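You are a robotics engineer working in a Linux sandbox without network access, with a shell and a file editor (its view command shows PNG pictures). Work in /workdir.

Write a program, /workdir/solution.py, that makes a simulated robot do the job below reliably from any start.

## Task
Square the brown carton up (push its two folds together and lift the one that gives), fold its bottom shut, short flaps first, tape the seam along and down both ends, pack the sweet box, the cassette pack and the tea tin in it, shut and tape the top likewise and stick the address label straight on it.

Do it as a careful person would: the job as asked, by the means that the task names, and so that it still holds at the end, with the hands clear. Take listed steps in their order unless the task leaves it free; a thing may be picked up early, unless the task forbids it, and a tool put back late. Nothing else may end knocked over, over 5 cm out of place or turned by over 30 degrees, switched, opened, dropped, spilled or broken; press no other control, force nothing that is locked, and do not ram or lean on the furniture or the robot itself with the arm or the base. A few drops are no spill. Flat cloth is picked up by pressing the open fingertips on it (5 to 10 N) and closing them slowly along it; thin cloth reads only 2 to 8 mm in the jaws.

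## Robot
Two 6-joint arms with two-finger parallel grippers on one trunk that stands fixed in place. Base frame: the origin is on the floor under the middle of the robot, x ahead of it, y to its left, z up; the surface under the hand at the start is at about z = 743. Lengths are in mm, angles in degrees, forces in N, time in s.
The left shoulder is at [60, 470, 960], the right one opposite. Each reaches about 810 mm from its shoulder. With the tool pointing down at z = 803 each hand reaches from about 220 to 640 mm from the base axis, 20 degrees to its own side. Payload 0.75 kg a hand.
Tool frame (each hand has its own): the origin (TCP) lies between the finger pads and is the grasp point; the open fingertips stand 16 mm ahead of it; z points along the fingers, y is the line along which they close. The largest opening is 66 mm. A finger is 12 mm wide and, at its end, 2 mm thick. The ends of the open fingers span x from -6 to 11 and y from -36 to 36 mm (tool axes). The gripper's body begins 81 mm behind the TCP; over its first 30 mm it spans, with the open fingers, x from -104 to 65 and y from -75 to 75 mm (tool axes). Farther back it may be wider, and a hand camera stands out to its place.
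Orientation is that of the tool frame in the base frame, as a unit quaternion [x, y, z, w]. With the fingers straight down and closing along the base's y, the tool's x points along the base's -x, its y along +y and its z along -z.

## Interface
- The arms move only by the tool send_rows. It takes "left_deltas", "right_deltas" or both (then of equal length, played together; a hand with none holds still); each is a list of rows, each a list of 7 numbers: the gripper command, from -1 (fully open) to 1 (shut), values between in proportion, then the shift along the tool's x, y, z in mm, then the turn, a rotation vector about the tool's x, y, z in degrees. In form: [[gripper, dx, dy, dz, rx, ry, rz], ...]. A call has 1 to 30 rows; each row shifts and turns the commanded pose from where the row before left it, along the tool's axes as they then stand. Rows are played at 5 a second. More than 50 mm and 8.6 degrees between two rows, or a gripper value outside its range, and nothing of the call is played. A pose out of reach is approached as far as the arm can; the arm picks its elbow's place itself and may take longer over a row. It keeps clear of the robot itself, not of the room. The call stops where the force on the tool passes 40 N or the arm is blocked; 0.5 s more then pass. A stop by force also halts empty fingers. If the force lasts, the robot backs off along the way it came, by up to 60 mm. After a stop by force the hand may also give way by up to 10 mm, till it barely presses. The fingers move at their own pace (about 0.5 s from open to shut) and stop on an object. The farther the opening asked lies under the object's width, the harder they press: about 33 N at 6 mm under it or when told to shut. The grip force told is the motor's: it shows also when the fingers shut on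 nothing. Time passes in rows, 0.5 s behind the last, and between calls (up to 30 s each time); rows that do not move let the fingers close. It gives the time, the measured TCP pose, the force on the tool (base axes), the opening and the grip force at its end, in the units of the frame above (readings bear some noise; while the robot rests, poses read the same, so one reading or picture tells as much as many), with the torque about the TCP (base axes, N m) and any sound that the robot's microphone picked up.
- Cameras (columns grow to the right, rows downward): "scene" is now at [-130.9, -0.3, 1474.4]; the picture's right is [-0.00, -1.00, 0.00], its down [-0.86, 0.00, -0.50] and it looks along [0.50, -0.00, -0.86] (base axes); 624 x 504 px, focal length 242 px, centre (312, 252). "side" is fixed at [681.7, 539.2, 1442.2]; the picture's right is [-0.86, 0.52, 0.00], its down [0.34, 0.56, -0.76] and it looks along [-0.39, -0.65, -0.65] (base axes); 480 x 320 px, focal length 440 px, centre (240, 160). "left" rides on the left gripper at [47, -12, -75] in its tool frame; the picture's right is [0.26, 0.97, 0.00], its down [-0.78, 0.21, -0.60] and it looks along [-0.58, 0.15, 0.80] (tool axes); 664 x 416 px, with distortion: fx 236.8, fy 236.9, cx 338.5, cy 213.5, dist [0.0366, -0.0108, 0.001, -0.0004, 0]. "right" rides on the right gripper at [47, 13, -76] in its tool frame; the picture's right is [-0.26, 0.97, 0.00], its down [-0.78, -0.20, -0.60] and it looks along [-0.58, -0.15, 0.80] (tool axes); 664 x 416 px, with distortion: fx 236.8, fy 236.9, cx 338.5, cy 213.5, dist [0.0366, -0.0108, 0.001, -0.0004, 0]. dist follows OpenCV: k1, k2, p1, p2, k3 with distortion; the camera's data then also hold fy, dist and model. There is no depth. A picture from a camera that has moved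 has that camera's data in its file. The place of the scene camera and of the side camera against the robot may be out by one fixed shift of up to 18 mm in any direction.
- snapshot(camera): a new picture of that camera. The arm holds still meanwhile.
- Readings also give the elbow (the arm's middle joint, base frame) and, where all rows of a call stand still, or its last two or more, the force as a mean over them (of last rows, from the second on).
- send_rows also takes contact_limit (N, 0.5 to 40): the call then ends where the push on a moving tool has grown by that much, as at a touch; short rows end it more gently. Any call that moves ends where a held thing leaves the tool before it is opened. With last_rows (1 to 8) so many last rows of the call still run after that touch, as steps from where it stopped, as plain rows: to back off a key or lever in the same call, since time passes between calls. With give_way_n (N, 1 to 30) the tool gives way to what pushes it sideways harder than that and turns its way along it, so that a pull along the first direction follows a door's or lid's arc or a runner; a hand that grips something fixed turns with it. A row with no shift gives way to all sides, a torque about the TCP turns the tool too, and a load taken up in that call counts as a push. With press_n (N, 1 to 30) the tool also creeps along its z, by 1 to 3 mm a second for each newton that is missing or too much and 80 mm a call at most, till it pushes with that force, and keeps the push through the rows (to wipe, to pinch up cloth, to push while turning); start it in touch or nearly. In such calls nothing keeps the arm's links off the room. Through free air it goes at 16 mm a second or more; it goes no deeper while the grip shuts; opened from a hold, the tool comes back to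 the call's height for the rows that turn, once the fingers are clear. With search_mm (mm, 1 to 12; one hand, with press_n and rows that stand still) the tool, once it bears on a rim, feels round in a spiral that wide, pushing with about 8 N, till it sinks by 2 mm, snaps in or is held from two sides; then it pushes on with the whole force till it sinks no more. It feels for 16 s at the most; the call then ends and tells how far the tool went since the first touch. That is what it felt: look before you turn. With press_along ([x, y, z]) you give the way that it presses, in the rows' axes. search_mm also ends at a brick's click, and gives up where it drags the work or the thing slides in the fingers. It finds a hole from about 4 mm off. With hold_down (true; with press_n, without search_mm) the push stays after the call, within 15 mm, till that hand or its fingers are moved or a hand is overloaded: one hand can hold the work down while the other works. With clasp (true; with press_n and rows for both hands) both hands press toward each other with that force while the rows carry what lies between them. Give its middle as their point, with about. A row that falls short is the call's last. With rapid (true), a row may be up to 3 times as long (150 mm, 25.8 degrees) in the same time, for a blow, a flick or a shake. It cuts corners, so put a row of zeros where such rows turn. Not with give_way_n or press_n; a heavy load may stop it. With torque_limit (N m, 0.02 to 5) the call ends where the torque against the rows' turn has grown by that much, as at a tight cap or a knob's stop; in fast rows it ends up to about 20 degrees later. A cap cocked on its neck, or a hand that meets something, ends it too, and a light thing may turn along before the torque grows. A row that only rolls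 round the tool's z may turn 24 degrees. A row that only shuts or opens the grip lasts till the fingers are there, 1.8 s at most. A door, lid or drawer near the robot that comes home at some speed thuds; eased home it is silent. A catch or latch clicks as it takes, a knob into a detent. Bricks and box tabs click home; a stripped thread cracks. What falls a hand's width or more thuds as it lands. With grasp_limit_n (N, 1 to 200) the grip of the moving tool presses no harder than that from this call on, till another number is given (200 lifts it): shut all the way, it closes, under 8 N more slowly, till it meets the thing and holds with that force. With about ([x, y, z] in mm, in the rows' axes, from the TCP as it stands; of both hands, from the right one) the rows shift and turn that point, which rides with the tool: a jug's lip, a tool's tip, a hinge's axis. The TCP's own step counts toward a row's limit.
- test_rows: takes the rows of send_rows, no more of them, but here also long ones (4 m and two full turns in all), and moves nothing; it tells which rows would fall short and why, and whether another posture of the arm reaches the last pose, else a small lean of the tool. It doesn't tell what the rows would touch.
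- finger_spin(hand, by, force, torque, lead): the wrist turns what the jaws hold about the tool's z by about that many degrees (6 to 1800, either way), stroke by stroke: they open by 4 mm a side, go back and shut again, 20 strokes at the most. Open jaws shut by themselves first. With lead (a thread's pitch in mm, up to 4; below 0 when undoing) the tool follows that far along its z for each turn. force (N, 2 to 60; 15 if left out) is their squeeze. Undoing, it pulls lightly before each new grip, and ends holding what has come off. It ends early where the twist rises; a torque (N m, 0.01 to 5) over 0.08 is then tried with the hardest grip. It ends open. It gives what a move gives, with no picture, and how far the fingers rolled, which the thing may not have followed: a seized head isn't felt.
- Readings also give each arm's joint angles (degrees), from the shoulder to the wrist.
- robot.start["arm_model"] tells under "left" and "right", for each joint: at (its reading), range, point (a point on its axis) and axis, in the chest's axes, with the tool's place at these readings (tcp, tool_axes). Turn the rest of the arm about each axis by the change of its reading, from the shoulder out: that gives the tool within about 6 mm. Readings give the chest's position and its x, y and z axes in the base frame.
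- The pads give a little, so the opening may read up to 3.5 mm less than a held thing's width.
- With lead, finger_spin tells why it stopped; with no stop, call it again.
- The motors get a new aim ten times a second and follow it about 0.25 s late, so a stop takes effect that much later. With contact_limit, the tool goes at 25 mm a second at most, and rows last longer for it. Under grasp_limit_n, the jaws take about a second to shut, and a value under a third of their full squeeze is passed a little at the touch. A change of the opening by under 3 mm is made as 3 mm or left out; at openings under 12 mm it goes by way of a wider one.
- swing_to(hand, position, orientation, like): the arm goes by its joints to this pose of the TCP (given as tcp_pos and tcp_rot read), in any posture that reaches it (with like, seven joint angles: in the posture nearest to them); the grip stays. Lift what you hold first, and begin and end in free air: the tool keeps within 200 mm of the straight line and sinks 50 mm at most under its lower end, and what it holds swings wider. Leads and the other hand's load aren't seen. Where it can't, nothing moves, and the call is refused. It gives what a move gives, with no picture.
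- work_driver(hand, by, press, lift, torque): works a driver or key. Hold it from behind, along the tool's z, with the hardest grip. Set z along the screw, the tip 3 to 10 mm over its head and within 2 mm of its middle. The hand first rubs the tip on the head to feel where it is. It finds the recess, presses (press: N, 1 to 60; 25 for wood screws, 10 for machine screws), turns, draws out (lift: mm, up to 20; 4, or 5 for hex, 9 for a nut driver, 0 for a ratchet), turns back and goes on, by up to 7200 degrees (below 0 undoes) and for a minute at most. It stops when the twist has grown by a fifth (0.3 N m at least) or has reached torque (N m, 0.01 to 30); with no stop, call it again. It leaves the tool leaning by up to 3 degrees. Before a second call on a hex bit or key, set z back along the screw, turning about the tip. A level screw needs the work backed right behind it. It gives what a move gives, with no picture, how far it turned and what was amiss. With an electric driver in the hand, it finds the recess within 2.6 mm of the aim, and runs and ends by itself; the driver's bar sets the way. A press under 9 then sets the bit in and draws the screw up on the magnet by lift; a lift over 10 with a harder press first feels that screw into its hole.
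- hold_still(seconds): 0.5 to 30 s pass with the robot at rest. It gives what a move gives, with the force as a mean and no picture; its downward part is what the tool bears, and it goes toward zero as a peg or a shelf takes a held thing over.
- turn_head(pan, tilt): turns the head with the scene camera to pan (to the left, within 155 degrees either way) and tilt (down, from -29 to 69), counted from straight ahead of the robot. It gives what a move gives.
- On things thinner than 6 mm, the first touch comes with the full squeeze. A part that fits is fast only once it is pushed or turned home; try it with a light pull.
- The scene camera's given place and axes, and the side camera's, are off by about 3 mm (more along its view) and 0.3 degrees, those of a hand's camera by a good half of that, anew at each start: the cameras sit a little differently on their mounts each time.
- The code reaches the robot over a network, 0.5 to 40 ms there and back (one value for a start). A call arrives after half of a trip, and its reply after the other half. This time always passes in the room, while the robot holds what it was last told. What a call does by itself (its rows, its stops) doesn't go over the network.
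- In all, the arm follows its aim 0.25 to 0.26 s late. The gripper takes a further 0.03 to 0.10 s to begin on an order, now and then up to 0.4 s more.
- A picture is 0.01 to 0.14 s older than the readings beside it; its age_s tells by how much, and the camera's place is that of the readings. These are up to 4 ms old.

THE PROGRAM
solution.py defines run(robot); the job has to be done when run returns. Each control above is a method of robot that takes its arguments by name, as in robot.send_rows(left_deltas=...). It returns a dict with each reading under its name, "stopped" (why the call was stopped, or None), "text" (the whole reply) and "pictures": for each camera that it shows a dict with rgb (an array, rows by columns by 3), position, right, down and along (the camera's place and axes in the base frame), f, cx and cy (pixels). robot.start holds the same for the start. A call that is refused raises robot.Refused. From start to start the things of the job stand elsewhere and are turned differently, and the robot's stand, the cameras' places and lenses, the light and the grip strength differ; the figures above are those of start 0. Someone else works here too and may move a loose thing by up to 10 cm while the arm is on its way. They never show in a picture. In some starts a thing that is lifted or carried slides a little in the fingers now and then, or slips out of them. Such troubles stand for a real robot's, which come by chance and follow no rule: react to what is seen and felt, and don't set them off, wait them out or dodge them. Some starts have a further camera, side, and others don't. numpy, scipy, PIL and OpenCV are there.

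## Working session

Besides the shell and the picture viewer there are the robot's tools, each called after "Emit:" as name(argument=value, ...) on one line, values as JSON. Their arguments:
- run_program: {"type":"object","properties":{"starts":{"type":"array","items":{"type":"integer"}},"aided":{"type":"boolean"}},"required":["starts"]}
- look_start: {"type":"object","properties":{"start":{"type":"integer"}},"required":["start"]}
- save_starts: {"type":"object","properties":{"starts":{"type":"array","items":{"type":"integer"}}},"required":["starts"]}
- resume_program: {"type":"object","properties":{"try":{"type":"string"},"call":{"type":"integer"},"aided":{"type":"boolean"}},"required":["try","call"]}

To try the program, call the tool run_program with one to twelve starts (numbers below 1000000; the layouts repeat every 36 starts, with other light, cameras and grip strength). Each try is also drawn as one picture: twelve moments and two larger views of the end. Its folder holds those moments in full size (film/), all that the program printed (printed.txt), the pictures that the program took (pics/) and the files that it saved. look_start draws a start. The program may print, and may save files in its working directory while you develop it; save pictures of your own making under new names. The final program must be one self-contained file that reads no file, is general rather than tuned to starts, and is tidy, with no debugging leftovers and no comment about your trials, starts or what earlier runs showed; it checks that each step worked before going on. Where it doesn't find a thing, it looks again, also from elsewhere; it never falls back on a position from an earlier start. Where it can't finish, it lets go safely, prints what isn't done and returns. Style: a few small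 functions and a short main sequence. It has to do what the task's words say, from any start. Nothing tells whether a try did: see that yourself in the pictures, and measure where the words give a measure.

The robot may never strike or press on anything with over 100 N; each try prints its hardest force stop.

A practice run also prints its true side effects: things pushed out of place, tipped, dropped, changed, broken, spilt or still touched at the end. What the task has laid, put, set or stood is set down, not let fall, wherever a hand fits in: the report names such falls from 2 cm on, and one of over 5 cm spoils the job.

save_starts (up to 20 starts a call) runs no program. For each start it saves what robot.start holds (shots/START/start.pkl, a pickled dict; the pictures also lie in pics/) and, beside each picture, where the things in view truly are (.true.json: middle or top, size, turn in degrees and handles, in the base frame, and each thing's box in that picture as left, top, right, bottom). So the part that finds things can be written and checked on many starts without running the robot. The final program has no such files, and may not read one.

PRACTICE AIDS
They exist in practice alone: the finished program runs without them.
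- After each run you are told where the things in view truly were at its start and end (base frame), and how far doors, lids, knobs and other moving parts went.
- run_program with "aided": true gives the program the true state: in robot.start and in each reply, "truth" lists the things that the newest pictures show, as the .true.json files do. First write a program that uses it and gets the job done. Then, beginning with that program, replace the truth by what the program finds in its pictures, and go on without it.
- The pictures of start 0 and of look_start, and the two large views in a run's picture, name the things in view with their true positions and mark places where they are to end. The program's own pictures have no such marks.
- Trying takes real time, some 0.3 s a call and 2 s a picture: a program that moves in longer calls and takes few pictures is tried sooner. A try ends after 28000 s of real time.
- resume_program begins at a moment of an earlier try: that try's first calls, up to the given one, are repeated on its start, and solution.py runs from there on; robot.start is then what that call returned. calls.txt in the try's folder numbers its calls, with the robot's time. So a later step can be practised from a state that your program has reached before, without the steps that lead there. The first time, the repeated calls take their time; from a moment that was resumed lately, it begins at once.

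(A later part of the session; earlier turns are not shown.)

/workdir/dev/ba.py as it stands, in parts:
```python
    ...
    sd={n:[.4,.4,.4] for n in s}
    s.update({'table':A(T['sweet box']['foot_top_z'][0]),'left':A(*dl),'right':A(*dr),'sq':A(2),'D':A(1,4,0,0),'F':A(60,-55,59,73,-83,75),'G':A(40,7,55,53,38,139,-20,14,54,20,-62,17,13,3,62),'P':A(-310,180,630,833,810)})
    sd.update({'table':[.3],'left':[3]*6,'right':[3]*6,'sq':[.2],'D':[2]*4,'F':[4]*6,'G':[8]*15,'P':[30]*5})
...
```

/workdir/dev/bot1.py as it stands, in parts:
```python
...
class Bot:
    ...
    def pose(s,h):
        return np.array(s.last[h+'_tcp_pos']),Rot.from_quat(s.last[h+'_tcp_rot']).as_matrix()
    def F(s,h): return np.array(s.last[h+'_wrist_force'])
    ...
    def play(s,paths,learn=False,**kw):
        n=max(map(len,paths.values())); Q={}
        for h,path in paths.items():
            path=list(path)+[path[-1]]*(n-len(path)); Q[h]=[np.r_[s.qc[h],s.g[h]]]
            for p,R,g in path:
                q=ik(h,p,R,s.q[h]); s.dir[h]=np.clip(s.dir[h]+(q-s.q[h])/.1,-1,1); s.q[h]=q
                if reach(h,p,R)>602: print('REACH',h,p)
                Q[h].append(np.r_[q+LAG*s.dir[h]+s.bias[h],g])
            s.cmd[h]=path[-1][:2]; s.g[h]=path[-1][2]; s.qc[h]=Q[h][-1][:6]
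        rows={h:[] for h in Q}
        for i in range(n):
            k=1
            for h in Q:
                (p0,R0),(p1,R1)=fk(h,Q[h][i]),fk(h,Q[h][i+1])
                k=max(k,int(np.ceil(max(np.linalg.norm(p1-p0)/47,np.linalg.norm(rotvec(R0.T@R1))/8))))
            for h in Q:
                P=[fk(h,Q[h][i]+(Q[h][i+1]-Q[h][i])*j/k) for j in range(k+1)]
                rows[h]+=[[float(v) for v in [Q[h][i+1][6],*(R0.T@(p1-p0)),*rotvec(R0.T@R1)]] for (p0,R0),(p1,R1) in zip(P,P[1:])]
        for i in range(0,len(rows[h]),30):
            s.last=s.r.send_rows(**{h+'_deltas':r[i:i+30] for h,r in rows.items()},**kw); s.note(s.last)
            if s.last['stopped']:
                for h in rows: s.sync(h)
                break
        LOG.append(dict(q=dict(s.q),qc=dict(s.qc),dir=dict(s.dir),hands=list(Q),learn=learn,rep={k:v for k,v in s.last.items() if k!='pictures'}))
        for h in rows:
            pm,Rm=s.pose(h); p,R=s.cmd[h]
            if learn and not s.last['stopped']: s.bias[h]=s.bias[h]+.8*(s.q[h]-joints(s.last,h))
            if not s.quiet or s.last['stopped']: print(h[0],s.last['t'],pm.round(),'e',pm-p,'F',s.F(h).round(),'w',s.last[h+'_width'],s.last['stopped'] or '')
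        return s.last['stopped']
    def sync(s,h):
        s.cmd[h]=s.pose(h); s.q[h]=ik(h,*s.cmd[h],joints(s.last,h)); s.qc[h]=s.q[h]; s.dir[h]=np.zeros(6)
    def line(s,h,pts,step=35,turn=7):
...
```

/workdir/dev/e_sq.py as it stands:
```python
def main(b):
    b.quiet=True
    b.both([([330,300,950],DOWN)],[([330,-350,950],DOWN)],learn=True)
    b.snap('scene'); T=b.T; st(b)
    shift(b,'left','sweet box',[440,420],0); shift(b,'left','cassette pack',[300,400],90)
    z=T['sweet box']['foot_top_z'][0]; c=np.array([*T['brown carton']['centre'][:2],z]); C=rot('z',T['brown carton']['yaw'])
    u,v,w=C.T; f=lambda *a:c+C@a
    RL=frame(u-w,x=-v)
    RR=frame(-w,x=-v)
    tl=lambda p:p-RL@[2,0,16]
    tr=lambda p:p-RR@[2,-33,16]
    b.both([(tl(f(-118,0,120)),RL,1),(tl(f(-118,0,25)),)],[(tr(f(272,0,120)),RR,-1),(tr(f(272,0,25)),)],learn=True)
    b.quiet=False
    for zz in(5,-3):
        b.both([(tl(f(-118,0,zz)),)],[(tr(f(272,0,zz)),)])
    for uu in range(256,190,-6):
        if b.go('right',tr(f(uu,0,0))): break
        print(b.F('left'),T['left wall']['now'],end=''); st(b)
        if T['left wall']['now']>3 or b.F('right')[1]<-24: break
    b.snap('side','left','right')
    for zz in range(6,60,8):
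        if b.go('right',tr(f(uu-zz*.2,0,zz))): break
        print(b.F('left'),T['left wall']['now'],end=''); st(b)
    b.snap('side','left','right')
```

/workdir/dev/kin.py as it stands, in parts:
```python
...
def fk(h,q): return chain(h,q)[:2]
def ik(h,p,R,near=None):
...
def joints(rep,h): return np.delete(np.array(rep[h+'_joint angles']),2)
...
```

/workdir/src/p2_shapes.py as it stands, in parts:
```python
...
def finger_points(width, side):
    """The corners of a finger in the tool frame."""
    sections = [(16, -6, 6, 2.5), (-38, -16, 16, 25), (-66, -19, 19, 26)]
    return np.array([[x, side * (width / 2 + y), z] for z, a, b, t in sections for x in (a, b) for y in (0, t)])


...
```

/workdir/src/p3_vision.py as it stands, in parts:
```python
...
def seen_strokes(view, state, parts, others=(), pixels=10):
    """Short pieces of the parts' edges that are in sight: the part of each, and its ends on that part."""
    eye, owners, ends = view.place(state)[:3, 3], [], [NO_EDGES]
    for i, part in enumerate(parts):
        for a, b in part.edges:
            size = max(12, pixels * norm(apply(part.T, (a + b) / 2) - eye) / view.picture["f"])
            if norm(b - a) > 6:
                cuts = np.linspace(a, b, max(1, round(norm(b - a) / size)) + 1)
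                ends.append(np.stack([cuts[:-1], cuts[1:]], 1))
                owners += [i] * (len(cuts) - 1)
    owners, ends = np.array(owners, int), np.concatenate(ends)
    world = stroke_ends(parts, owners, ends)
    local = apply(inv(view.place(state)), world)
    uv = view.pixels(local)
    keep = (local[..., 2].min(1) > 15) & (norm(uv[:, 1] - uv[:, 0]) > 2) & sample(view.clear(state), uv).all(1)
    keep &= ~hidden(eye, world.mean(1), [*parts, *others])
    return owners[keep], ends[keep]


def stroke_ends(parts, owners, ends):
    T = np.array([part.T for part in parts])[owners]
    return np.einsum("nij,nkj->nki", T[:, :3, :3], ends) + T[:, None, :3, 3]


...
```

View /workdir/v/a.png

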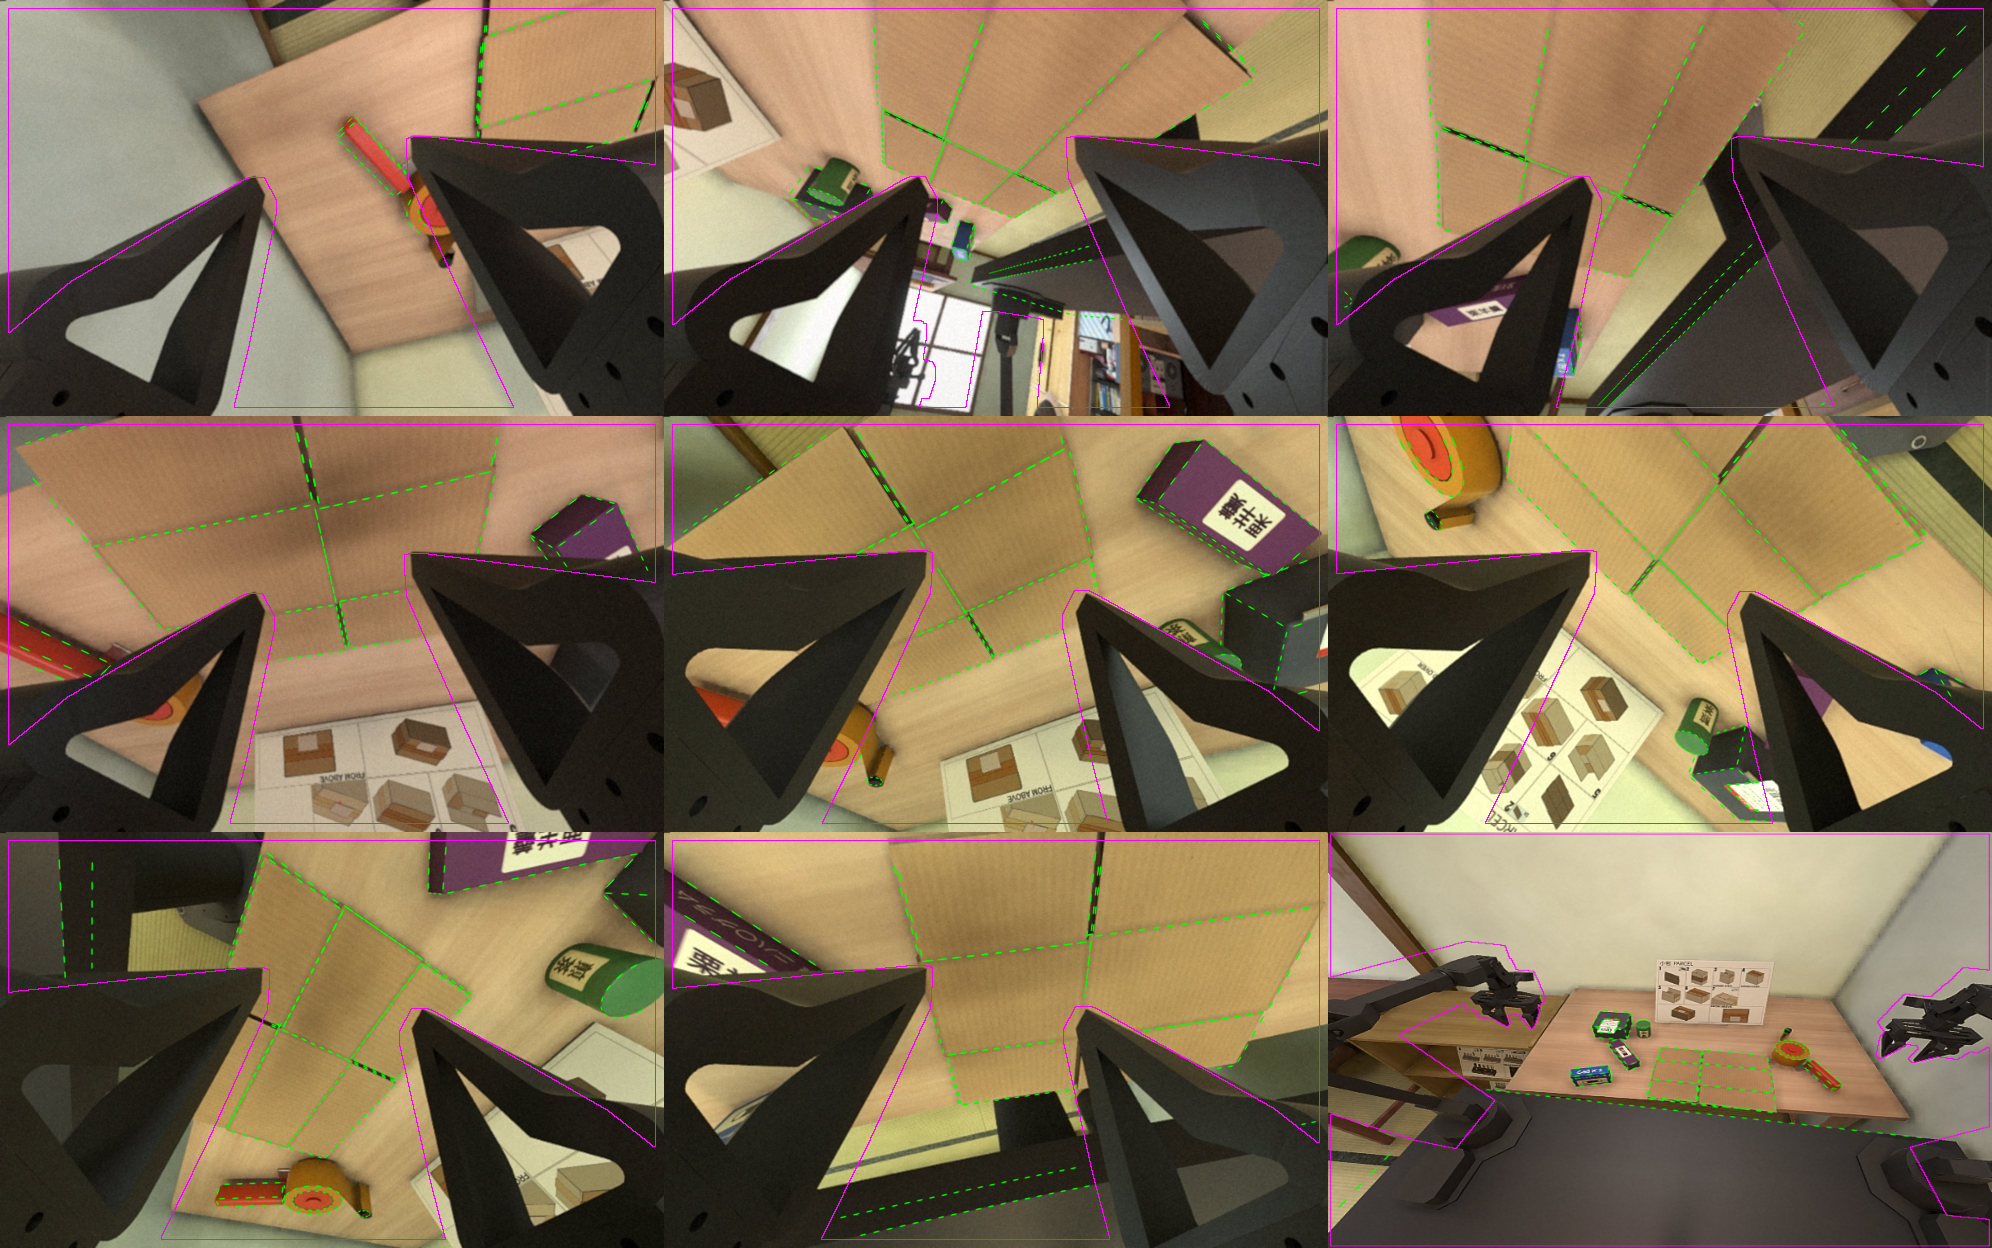

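```bash
cd /workdir && python3 - <<'EOF'
s=open('src/p3_vision.py').read()
s=s.replace("ends.append(np.stack([cuts[:-1], cuts[1:]], 1))","ends.append(np.stack([cuts[:-1], cuts[1:]], 1) / part.half)")
s=s.replace("T = np.array([part.T for part in parts])[owners]","T = np.array([part.T * (*part.half, 1) for part in parts])[owners]")
open('src/p3_vision.py','w').write(s)
s=open('src/p2_shapes.py').read()
s=s.replace("(16, -6, 6, 2.5), (-38, -16, 16, 25), (-66, -19, 19, 26)","(16, -6, 7, 2.5), (-38, -12, 22, 25), (-66, -14, 22, 26)")
open('src/p2_shapes.py','w').write(s)
s=open('dev/ba.py').read()
s=s.replace("'F':A(60,-55,59,73,-83,75)","'F':A(60,-52,59,74,-83,75)").replace("A(40,7,55,53,38,139,-20,14,54,20,-62,17,13,3,62)","A(34,9,53,52,38,139,-47,14,54,0,-58,17,13,3,66)").replace("A(-310,180,630,833,810)","A(-310,175,630,833,765)")
open('dev/ba.py','w').write(s)
s=open('dev/bot1.py').read()
s=s.replace("q=ik(h,p,R,s.q[h]); s.dir","q=ik(h,p,R,s.q[h])-OFF[h]; s.dir").replace("""        return np.array(s.last[h+'_tcp_pos']),Rot.from_quat(s.last[h+'_tcp_rot']).as_matrix()""","""        return fk(h,s.qm(h)+OFF[h])
    def qm(s,h):
        return ik(h,np.array(s.last[h+'_tcp_pos']),Rot.from_quat(s.last[h+'_tcp_rot']).as_matrix(),joints(s.last,h))""").replace("s.q[h]=ik(h,*s.cmd[h],joints(s.last,h));","s.q[h]=s.qm(h);")
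s=s.replace("LOG=[];","OFF={'left':np.array([-0.04,0.37,-0.59,-0.94,1.61,-0.17]),'right':np.array([-0.92,-0.38,-0.34,2.69,1.79,0.37])}\nLOG=[];")
open('dev/bot1.py','w').write(s)
s=open('dev/e_sq.py').read()
s=s.replace("272","278").replace("range(256,190,-6)","range(256,205,-6)")
open('dev/e_sq.py','w').write(s)
EOF
rm dev/dims.pkl; timeout 500 python3 dev/ba.py | grep -v "camera\|table"; ./mk dev/e_sq.py
```

```text
runs/004_start11 0.5974187
   left [ 0.    0.16 -0.35 -0.92  1.54 -0.23]
   right [-1.09 -0.32 -0.42  2.72  1.89 -0.04]
   sq [2.28]
   D [3.08 3.23 2.18 2.09]
   F [ 59.26 -48.8   56.93  74.13 -85.01  75.83]
   G [ 35.55  10.74  53.74  55.25  38.53 140.64 -50.36  12.11  56.82  -0.96 -58.79  10.87  14.33   3.    68.88]
   P [-230.78  175.62  603.52  833.69  769.64]
runs/004_start23 0.5330853
   left [ 1.74  0.27 -0.4  -3.07 -0.9  -0.38]
   right [ 0.72  0.43 -0.68 -2.29 -0.05  3.82]
   sq [2.04]
   D [3.08 2.8  2.42 2.27]
   F [ 59.26 -49.38  58.4   74.88 -84.52  76.54]
   G [ 33.46   9.92  54.31  51.88  38.53 145.23 -54.48  12.05  51.22   0.39 -59.27   7.87  13.52   3.    67.75]
   P [-238.26  174.12  600.22  833.25  769.76]
runs/004_start18 0.56317365
   left [ 1.6   0.34 -0.01 -2.72 -2.01 -0.32]
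   right [ 0.11  0.64 -0.53 -1.24  1.49 -0.98]
   sq [2.24]
   D [3.23 3.06 3.52 3.88]
   F [ 59.38 -51.03  56.55  71.95 -84.16  74.02]
   G [ 33.24   8.4   54.16  52.35  38.7  140.13 -52.63  12.    52.53   1.1  -60.77  11.36  13.47   3.    67.44]
   P [-250.54  174.99  604.28  835.42  772.82]
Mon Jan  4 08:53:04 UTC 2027
```

Emit:
run_program(starts=[11], aided=true)

```text
start 11: the program ran to its end; ended at 41 s after 37 calls; force stops 1, the hardest at 40 N; side effects: carton is still touched; picture: runs/009_start11/film.png
truly, at the start (base frame, mm): brown carton middle [380.0, 9.0, 745.0], turned -91.0 degrees; sweet box middle [442.0, 231.0, 761.0], turned -141.0 degrees; brown carton inside top [333.0, 9.0, 821.0], turned -91.0 degrees; cassette pack middle [306.0, 297.0, 778.0], turned -71.0 degrees; tea tin middle [585.0, 190.0, 778.0], turned 13.0 degrees; address label middle [552.0, 307.0, 818.0], turned -89.0 degrees; brown carton front bottom flap middle [289.0, 10.0, 745.0], turned to 0.0 degrees (shut 90.0, open 0.0); label feeder middle [590.0, 308.0, 780.0], turned -89.0 degrees; brown carton left bottom flap middle [293.0, 45.0, 751.0], turned to 0.0 degrees (shut 90.0, open 0.0); brown carton back bottom flap middle [287.0, -140.0, 754.0], turned to 0.0 degrees (shut 90.0, open 0.0); brown carton left wall middle [381.0, 44.0, 751.0], turned to 2.0 degrees (shut 90.0, open 0.0); brown carton back wall middle [378.0, -141.0, 754.0], turned to 178.0 degrees (shut 90.0, open 0.0); brown carton left top flap middle [468.0, 43.0, 751.0], turned to 0.0 degrees (shut 90.0, open 0.0); brown carton front top flap middle [472.0, 8.0, 745.0], turned to 0.0 degrees (shut 90.0, open 0.0); brown carton back top flap middle [470.0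, -142.0, 754.0], turned to 0.0 degrees (shut 90.0, open 0.0)
truly, at the end (base frame, mm): brown carton middle [387.0, 19.0, 748.0], turned -90.0 degrees; sweet box middle [439.0, 417.0, 761.0], turned -180.0 degrees; brown carton inside top [340.0, 17.0, 825.0], turned -90.0 degrees; cassette pack middle [302.0, 400.0, 778.0], turned -90.0 degrees; tea tin middle [585.0, 190.0, 778.0], turned 13.0 degrees; address label middle [552.0, 307.0, 818.0], turned -89.0 degrees; brown carton left wall middle [388.0, 54.0, 756.0], turned to 2.0 degrees (shut 90.0, open 0.0); brown carton back wall middle [387.0, -131.0, 752.0], turned to 178.0 degrees (shut 90.0, open 0.0); brown carton left bottom flap middle [300.0, 54.0, 756.0], turned to 0.0 degrees (shut 90.0, open 0.0); brown carton left top flap middle [475.0, 54.0, 756.0], turned to 0.0 degrees (shut 90.0, open 0.0); brown carton back bottom flap middle [295.0, -130.0, 752.0], turned to 0.0 degrees (shut 90.0, open 0.0); brown carton back top flap middle [478.0, -131.0, 752.0], turned to 0.0 degrees (shut 90.0, open 0.0); brown carton front bottom flap middle [296.0, 20.0, 748.0], turned to -0.0 degrees (shut 90.0, open 0.0); brown carton front top flap middle [479.0, 19.0, 748.0], turned to -0.0 degrees (shut 90.0, open 0.0); red tape gun middle [490.0, -345.0, 772.0], turned 27.0 degrees; label feeder middle [590.0, 308.0, 780.0], turned -89.0 degrees
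truly, parts that move: brown carton front bottom flap turns from 90 (shut) to 0 (open) degrees: 0 at the start, 0 to 0 on the way, -0 at the end; brown carton left bottom flap turns from 90 (shut) to 0 (open) degrees: 0 at the start, 0 to 0 on the way, 0 at the end; brown carton back bottom flap turns from 90 (shut) to 0 (open) degrees: 0 at the start, 0 to 0 on the way, 0 at the end; brown carton left wall turns from 90 (shut) to 0 (open) degrees: 2 at the start, 2 to 2 on the way, 2 at the end; brown carton back wall turns from 90 (shut) to 0 (open) degrees: 178 at the start, 178 to 178 on the way, 178 at the end; brown carton left top flap turns from 90 (shut) to 0 (open) degrees: 0 at the start, 0 to 0 on the way, 0 at the end; brown carton front top flap turns from 90 (shut) to 0 (open) degrees: 0 at the start, 0 to 0 on the way, -0 at the end; brown carton back top flap turns from 90 (shut) to 0 (open) degrees: 0 at the start, 0 to 0 on the way, 0 at the end
```

```bash
cd /workdir && ./last 3 0.6 2
```

```text
runs/009_start11
 [380.0, 9.0, 745.0] -91.0 0 lw=2
l 31.4 [383. 138. 758.] e [-1.2 -0.6 -1.2] F [-4. 2. 2.] w 0.0 
r 31.4 [ 376. -235. 770.] e [-1.5 1.5 6.2] F [-4. -4. 16.] w 65.0 
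l 32.2 [384. 137. 754.] e [ 0.1 -0.9 3. ] F [-10. 7. 14.] w 0.0 
r 32.2 [ 379. -233. 770.] e [ 1.2 3.4 13.8] F [-8. -8. 26.] w 64.4 
r 32.9 [ 384. -223. 770.] e [ 5.5 -9.4 10.9] F [-12. -23. 28.] w 61.6 
[-7.9 8.6 13.8] 2.0 [385.0, 18.0, 748.0] -90.0 2 lw=2
r 33.7 [ 385. -219. 770.] e [ 6.7 -11.3 11.2] F [-13. -24. 27.] w 61.2 
[-8.8 9.2 13. ] 2.0 [386.0, 19.0, 748.0] -90.0 2 lw=2
r 34.6 [ 386. -217. 771.] e [0. 0. 0.] F [2. 4. 4.] w 64.3 stopped in row 1 (right hand): the force on the tool passed its limit at 40 N (the readings are from after the stop); the commanded pose is now the measured one
r 36.0 [ 386. -208. 771.] e [ 7.8 -7.6 6. ] F [ -3. -10. 14.] w 63.8 
[ 1.6 1. -0.4] 2.0 [387.0, 20.0, 748.0] -90.0 2 lw=2
r 36.8 [ 380. -201. 773.] e [ 1.5 -2. -0.1] F [-0. -1. -3.] w 65.7 
[0.8 0.4 0.1] 2.0 [387.0, 19.0, 748.0] -90.0 2 lw=2
r 37.5 [ 378. -201. 778.] e [-0.1 -3.2 -3.3] F [ 0. -0. -3.] w 65.7 
[ 1.4 0.3 -0.4] 2.0 [387.0, 19.0, 748.0] -90.0 2 lw=2
r 38.3 [ 377. -199. 785.] e [-1. -3.3 -3.8] F [ 1. -0. -3.] w 65.7 
[ 1.4 -0.8 1. ] 2.0 [387.0, 19.0, 748.0] -90.0 2 lw=2
r 39.0 [ 378. -198. 794.] e [-0.2 -3.5 -3.3] F [ 0. -1. -3.] w 65.7 
[ 0.6 -0.2 -1. ] 2.0 [387.0, 19.0, 748.0] -90.0 2 lw=2
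r 39.8 [ 378. -196. 801.] e [-0.2 -3.4 -3.6] F [-1. -0. -4.] w 65.7 
[0.4 0.4 0.3] 2.0 [387.0, 19.0, 748.0] -90.0 2 lw=2
r 40.5 [ 379. -195. 810.] e [ 0.7 -3.5 -3.2] F [-0. -1. -3.] w 65.7 
[ 2.1 0.6 -0.5] 2.0 [387.0, 19.0, 748.0] -90.0 2 lw=2
(1194, 498)
```

```bash
cd /workdir && ls -la . dev src && cat mk last
```

```text
.:
total 64
drwxr-xr-x 10 agent agent 4096 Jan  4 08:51 .
drwxr-xr-x 22 root  root  4096 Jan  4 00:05 ..
drwxr-xr-x  2 agent agent 4096 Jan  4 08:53 __pycache__
drwxr-xr-x  2 agent agent 4096 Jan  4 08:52 dev
-rwxr-xr-x  1 agent agent  333 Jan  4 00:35 last
-rwxr-xr-x  1 agent agent  121 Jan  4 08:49 mk
drwxr-xr-x  2 agent agent 4096 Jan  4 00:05 pics
drwxr-xr-x 12 agent agent 4096 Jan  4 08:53 runs
drwxr-xr-x 38 agent agent 4096 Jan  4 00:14 shots
-rw-r--r--  1 agent agent 8668 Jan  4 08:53 solution.py
drwxr-xr-x  2 agent agent 4096 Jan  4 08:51 src
drwxr-xr-x  3 agent agent 4096 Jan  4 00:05 start0
drwxr-xr-x  2 agent agent 4096 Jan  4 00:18 v

dev:
total 68
drwxr-xr-x  2 agent agent 4096 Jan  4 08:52 .
drwxr-xr-x 10 agent agent 4096 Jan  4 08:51 ..
-rw-r--r--  1 agent agent 3564 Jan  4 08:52 ba.py
-rw-r--r--  1 agent agent 5311 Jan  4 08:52 bot1.py
-rw-r--r--  1 agent agent 2639 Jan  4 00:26 cal1.py
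-rw-r--r--  1 agent agent 1856 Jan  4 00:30 cal2.py
-rw-r--r--  1 agent agent 1849 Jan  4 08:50 cal3.py
-rw-r--r--  1 agent agent  498 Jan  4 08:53 dims.pkl
-rw-r--r--  1 agent agent  107 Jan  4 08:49 dog.py
-rw-r--r--  1 agent agent 1755 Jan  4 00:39 e_cal.py
-rw-r--r--  1 agent agent 1123 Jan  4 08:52 e_sq.py
-rw-r--r--  1 agent agent 2127 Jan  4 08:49 kin.py
-rw-r--r--  1 agent agent 2011 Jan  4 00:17 lib0.py
-rw-r--r--  1 agent agent  832 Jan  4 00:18 mont.py
-rw-r--r--  1 agent agent  995 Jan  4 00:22 top.py
-rw-r--r--  1 agent agent 2051 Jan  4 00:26 vis.py

src:
total 28
drwxr-xr-x  2 agent agent 4096 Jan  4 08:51 .
drwxr-xr-x 10 agent agent 4096 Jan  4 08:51 ..
-rw-r--r--  1 agent agent 3782 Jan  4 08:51 p1_math.py
-rw-r--r--  1 agent agent 2706 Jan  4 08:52 p2_shapes.py
-rw-r--r--  1 agent agent 8836 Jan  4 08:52 p3_vision.py
#!/bin/sh
cd /workdir; cat dev/dog.py dev/kin.py dev/bot1.py "$@" > solution.py; python3 -m py_compile solution.py; date
#!/bin/bash
# last [cols scale] : print out.txt of the newest run, montage of its pictures
cd /workdir; R=$(ls -dt runs/* | head -1); echo $R; cat $R/out.txt | tr -d "'" | tr -s ' '; cat $R/printed.txt | tail -15
python3 dev/mont.py v/a.png ${1:-3} ${2:-0.8} $(ls $R/pics/*.png | grep -v '/000_' | tail -n +${3:-1} | head -${4:-12})
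```

```bash
cd /workdir && cat dev/bot1.py dev/kin.py dev/e_sq.py dev/dog.py
```

```text
import builtins
OUT=open('out.txt','w')
def print(*a,**k): builtins.print(*a,**k,file=OUT,flush=True)
OFF={'left':np.array([-0.04,0.37,-0.59,-0.94,1.61,-0.17]),'right':np.array([-0.92,-0.38,-0.34,2.69,1.79,0.37])}
LOG=[]; LAG=np.array([.1,.95,.42,.2,.22,.2])
class Bot:
    def __init__(s,robot):
        s.r=robot; s.last=robot.start; s.cmd={}; s.g={}; s.T={}; s.pics=[]; s.quiet=False; s.q={}; s.qc={}; s.dir={}; s.bias={}
        for h in('left','right'):
            s.sync(h); s.bias[h]=np.zeros(6); w=s.last[h+'_width']
            s.g[h]=1 if s.last[h+'_grip_force']>5 else float(np.clip(1-w/33,-1,1))
        s.note(robot.start)
    def note(s,rep):
        for t in rep.get('truth') or []: s.T[t['name'].replace('brown carton ','')]=t
    def pose(s,h):
        return fk(h,s.qm(h)+OFF[h])
    def qm(s,h):
        return ik(h,np.array(s.last[h+'_tcp_pos']),Rot.from_quat(s.last[h+'_tcp_rot']).as_matrix(),joints(s.last,h))
    def F(s,h): return np.array(s.last[h+'_wrist_force'])
    def snap(s,*cams):
        for c in cams:
            r=s.r.snapshot(camera=c); s.note(r); p=dict(r['pictures'][c]); p['cam']=c
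            p['rep']={k:v for k,v in s.last.items() if k not in('pictures',)}; p['T']=dict(s.T); s.pics.append(p)
    def play(s,paths,learn=False,**kw):
        n=max(map(len,paths.values())); Q={}
        for h,path in paths.items():
            path=list(path)+[path[-1]]*(n-len(path)); Q[h]=[np.r_[s.qc[h],s.g[h]]]
            for p,R,g in path:
                q=ik(h,p,R,s.q[h])-OFF[h]; s.dir[h]=np.clip(s.dir[h]+(q-s.q[h])/.1,-1,1); s.q[h]=q
                if reach(h,p,R)>602: print('REACH',h,p)
                Q[h].append(np.r_[q+LAG*s.dir[h]+s.bias[h],g])
            s.cmd[h]=path[-1][:2]; s.g[h]=path[-1][2]; s.qc[h]=Q[h][-1][:6]
        rows={h:[] for h in Q}
        for i in range(n):
            k=1
            for h in Q:
                (p0,R0),(p1,R1)=fk(h,Q[h][i]),fk(h,Q[h][i+1])
                k=max(k,int(np.ceil(max(np.linalg.norm(p1-p0)/47,np.linalg.norm(rotvec(R0.T@R1))/8))))
            for h in Q:
                P=[fk(h,Q[h][i]+(Q[h][i+1]-Q[h][i])*j/k) for j in range(k+1)]
                rows[h]+=[[float(v) for v in [Q[h][i+1][6],*(R0.T@(p1-p0)),*rotvec(R0.T@R1)]] for (p0,R0),(p1,R1) in zip(P,P[1:])]
        for i in range(0,len(rows[h]),30):
            s.last=s.r.send_rows(**{h+'_deltas':r[i:i+30] for h,r in rows.items()},**kw); s.note(s.last)
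            if s.last['stopped']:
                for h in rows: s.sync(h)
                break
        LOG.append(dict(q=dict(s.q),qc=dict(s.qc),dir=dict(s.dir),hands=list(Q),learn=learn,rep={k:v for k,v in s.last.items() if k!='pictures'}))
        for h in rows:
            pm,Rm=s.pose(h); p,R=s.cmd[h]
            if learn and not s.last['stopped']: s.bias[h]=s.bias[h]+.8*(s.q[h]-joints(s.last,h))
            if not s.quiet or s.last['stopped']: print(h[0],s.last['t'],pm.round(),'e',pm-p,'F',s.F(h).round(),'w',s.last[h+'_width'],s.last['stopped'] or '')
        return s.last['stopped']
    def sync(s,h):
        s.cmd[h]=s.pose(h); s.q[h]=s.qm(h); s.qc[h]=s.q[h]; s.dir[h]=np.zeros(6)
    def line(s,h,pts,step=35,turn=7):
        p0,R0=s.cmd[h]; g=s.g[h]; out=[]
        for w in pts:
            p=p0 if w[0] is None else np.array(w[0],float); R=R0 if len(w)<2 or w[1] is None else w[1]
            if len(w)>2 and w[2] is not None: g=w[2]
            rv=rotvec(R0.T@R); n=max(1,int(np.ceil(max(np.linalg.norm(p-p0)/step,np.linalg.norm(rv)/turn))))
            out+=[(p0+(p-p0)*i/n,R0@Rot.from_rotvec(np.radians(rv)*i/n).as_matrix(),g) for i in range(1,n+1)]; p0,R0=p,R
        return out
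    def go(s,h,p=None,R=None,g=None,step=35,turn=7,**kw):
        return s.play({h:s.line(h,[(p,R,g)],step,turn)},**kw)
    def via(s,h,pts,step=35,turn=7,**kw):
        return s.play({h:s.line(h,pts,step,turn)},**kw)
    def both(s,l,r,step=35,turn=7,**kw):
        return s.play({'left':s.line('left',l,step,turn),'right':s.line('right',r,step,turn)},**kw)
    def by(s,h,d,**kw): return s.go(h,s.cmd[h][0]+d,**kw)
    def fix(s,h,p,n=3,tol=1.5):
        for i in range(n):
            e=np.array(p)-s.pose(h)[0]
            if np.linalg.norm(e)<tol: break
            s.by(h,e)
    def save(s):
        pickle.dump(dict(log=LOG,pics=s.pics),open('log.pkl','wb'))
DOWN=frame([0,0,-1],x=[-1,0,0])
CAMP={'left':np.array([47,-12,-75.]),'right':np.array([47,13,-76.])}
CAMA={'left':unit([-.58,.15,.8]),'right':unit([-.58,-.15,.8])}
def run(robot):
    b=Bot(robot)
    try: main(b)
    finally:
        b.save(); OUT.close()

def st(b,tag=''):
    T=b.T; c=T['brown carton']; print('   ',tag,c['centre'],c['yaw'],c['tilt'],' '.join(''.join(w[0] for w in k.split())+'=%d'%T[k]['now'] for k in T if 'now' in T[k] and (abs(T[k]['now'])>1) and k not in('back wall','right wall')))
def topgrip(h,p,yaw):
    d=p-shoulder(h); az=np.degrees(np.arctan2(d[1],d[0])); yaw=az+(yaw-az+90)%180-90
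    return rot('z',yaw)@DOWN
def shift(b,h,name,xy,yaw):
    t=b.T[name]; p=np.array([*t['centre'][:2],t['foot_top_z'][1]-12]); R=topgrip(h,p,t['yaw']); p2=np.array([*xy,p[2]]); R2=topgrip(h,p2,yaw)
    b.go(h,p+UP*110,R,-1,learn=True); b.go(h,p+UP*40,learn=True); b.go(h,p,step=15); b.go(h,g=1)
    b.via(h,[(p+UP*110,),(p2+UP*110,R2),(p2+UP*20,)],learn=True); b.go(h,p2,step=10); b.go(h,g=-1); b.go(h,p2+UP*120)
import numpy as np, pickle, time, json
from scipy.spatial.transform import Rotation as Rot
np.set_printoptions(precision=1, suppress=True, linewidth=190)
SIDE={'left':1,'right':-1}
UP=np.array([0,0,1.])
def unit(v):
    v=np.asarray(v,float); return v/np.linalg.norm(v)
def rot(axis,deg):
    if isinstance(axis,str): axis=np.eye(3)['xyz'.index(axis)]
    return Rot.from_rotvec(unit(axis)*np.radians(deg)).as_matrix()
def rotvec(R): return np.degrees(Rot.from_matrix(R).as_rotvec())
def frame(z,x=None,y=None):
    z=unit(z)
    if x is not None:
        x=np.asarray(x,float); x=unit(x-z*(x@z)); y=np.cross(z,x)
    else:
        y=np.asarray(y,float); y=unit(y-z*(y@z)); x=np.cross(y,z)
    return np.column_stack([x,y,z])
L1,L2,L3,BEND=305.94,300.,199.8,11.31
T0=np.array([[0,0,1.],[0,1,0],[-1,0,0]])
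def shoulder(h): return np.array([60,470.*SIDE[h],960])
def chain(h,q):
    m=-SIDE[h]
    A=rot('z',m*q[0]); B=A@rot('y',q[1]+q[2]-90); C=B@rot('x',m*q[3]); D=C@rot('y',q[4])
    s=shoulder(h); e=s+A@rot('y',q[1]+BEND)@UP*L1; w=e+B[:,0]*L2; p=w+D[:,0]*L3
    pts=np.array([s,s,e,w,w,p]); ax=np.array([m*UP,A[:,1],A[:,1],m*B[:,0],C[:,1],m*D[:,0]])
    return p,D@rot('x',m*q[5])@T0,pts,ax
def fk(h,q): return chain(h,q)[:2]
def ik(h,p,R,near=None):
    m=-SIDE[h]; w=p-R[:,2]*L3-shoulder(h); r=np.hypot(w[0],w[1]); d=np.linalg.norm(w)
    a=np.degrees(np.arctan2(w[1],w[0])); dd=min(d,L1+L2-.01)
    acos=lambda c:np.degrees(np.arccos(np.clip(c,-1,1)))
    q2=np.degrees(np.arctan2(r,w[2]))-acos((L1**2+dd**2-L2**2)/(2*L1*dd))-BEND
    q3=180-acos((L1**2+L2**2-dd**2)/(2*L1*L2))+BEND
    M=(rot('z',a)@rot('y',q2+q3-90)).T@R@T0.T
    q5=acos(M[0,0]); q4=np.degrees(np.arctan2(M[1,0],-M[2,0])); q6=np.degrees(np.arctan2(M[0,1],M[0,2]))
    wrap=lambda x:(x+180)%360-180
    c=[np.array([m*a,q2,q3,m*q4,q5,m*q6]),np.array([m*a,q2,q3,wrap(m*q4+180),-q5,wrap(m*q6+180)])]
    if near is None: return c[0]
    return min(c,key=lambda q:np.abs(q-near).sum())
def reach(h,p,R): return np.linalg.norm(p-R[:,2]*L3-shoulder(h))
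def joints(rep,h): return np.delete(np.array(rep[h+'_joint angles']),2)
DOWN=frame([0,0,-1],x=[-1,0,0])
def main(b):
    b.quiet=True
    b.both([([330,300,950],DOWN)],[([330,-350,950],DOWN)],learn=True)
    b.snap('scene'); T=b.T; st(b)
    shift(b,'left','sweet box',[440,420],0); shift(b,'left','cassette pack',[300,400],90)
    z=T['sweet box']['foot_top_z'][0]; c=np.array([*T['brown carton']['centre'][:2],z]); C=rot('z',T['brown carton']['yaw'])
    u,v,w=C.T; f=lambda *a:c+C@a
    RL=frame(u-w,x=-v)
    RR=frame(-w,x=-v)
    tl=lambda p:p-RL@[2,0,16]
    tr=lambda p:p-RR@[2,-33,16]
    b.both([(tl(f(-118,0,120)),RL,1),(tl(f(-118,0,25)),)],[(tr(f(278,0,120)),RR,-1),(tr(f(278,0,25)),)],learn=True)
    b.quiet=False
    for zz in(5,-3):
        b.both([(tl(f(-118,0,zz)),)],[(tr(f(278,0,zz)),)])
    for uu in range(256,205,-6):
        if b.go('right',tr(f(uu,0,0))): break
        print(b.F('left'),T['left wall']['now'],end=''); st(b)
        if T['left wall']['now']>3 or b.F('right')[1]<-24: break
    b.snap('side','left','right')
    for zz in range(6,60,8):
        if b.go('right',tr(f(uu-zz*.2,0,zz))): break
        print(b.F('left'),T['left wall']['now'],end=''); st(b)
    b.snap('side','left','right')
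import threading as _th, os as _os
_dog=_th.Timer(900,lambda:_os._exit(3)); _dog.daemon=True; _dog.start()
```

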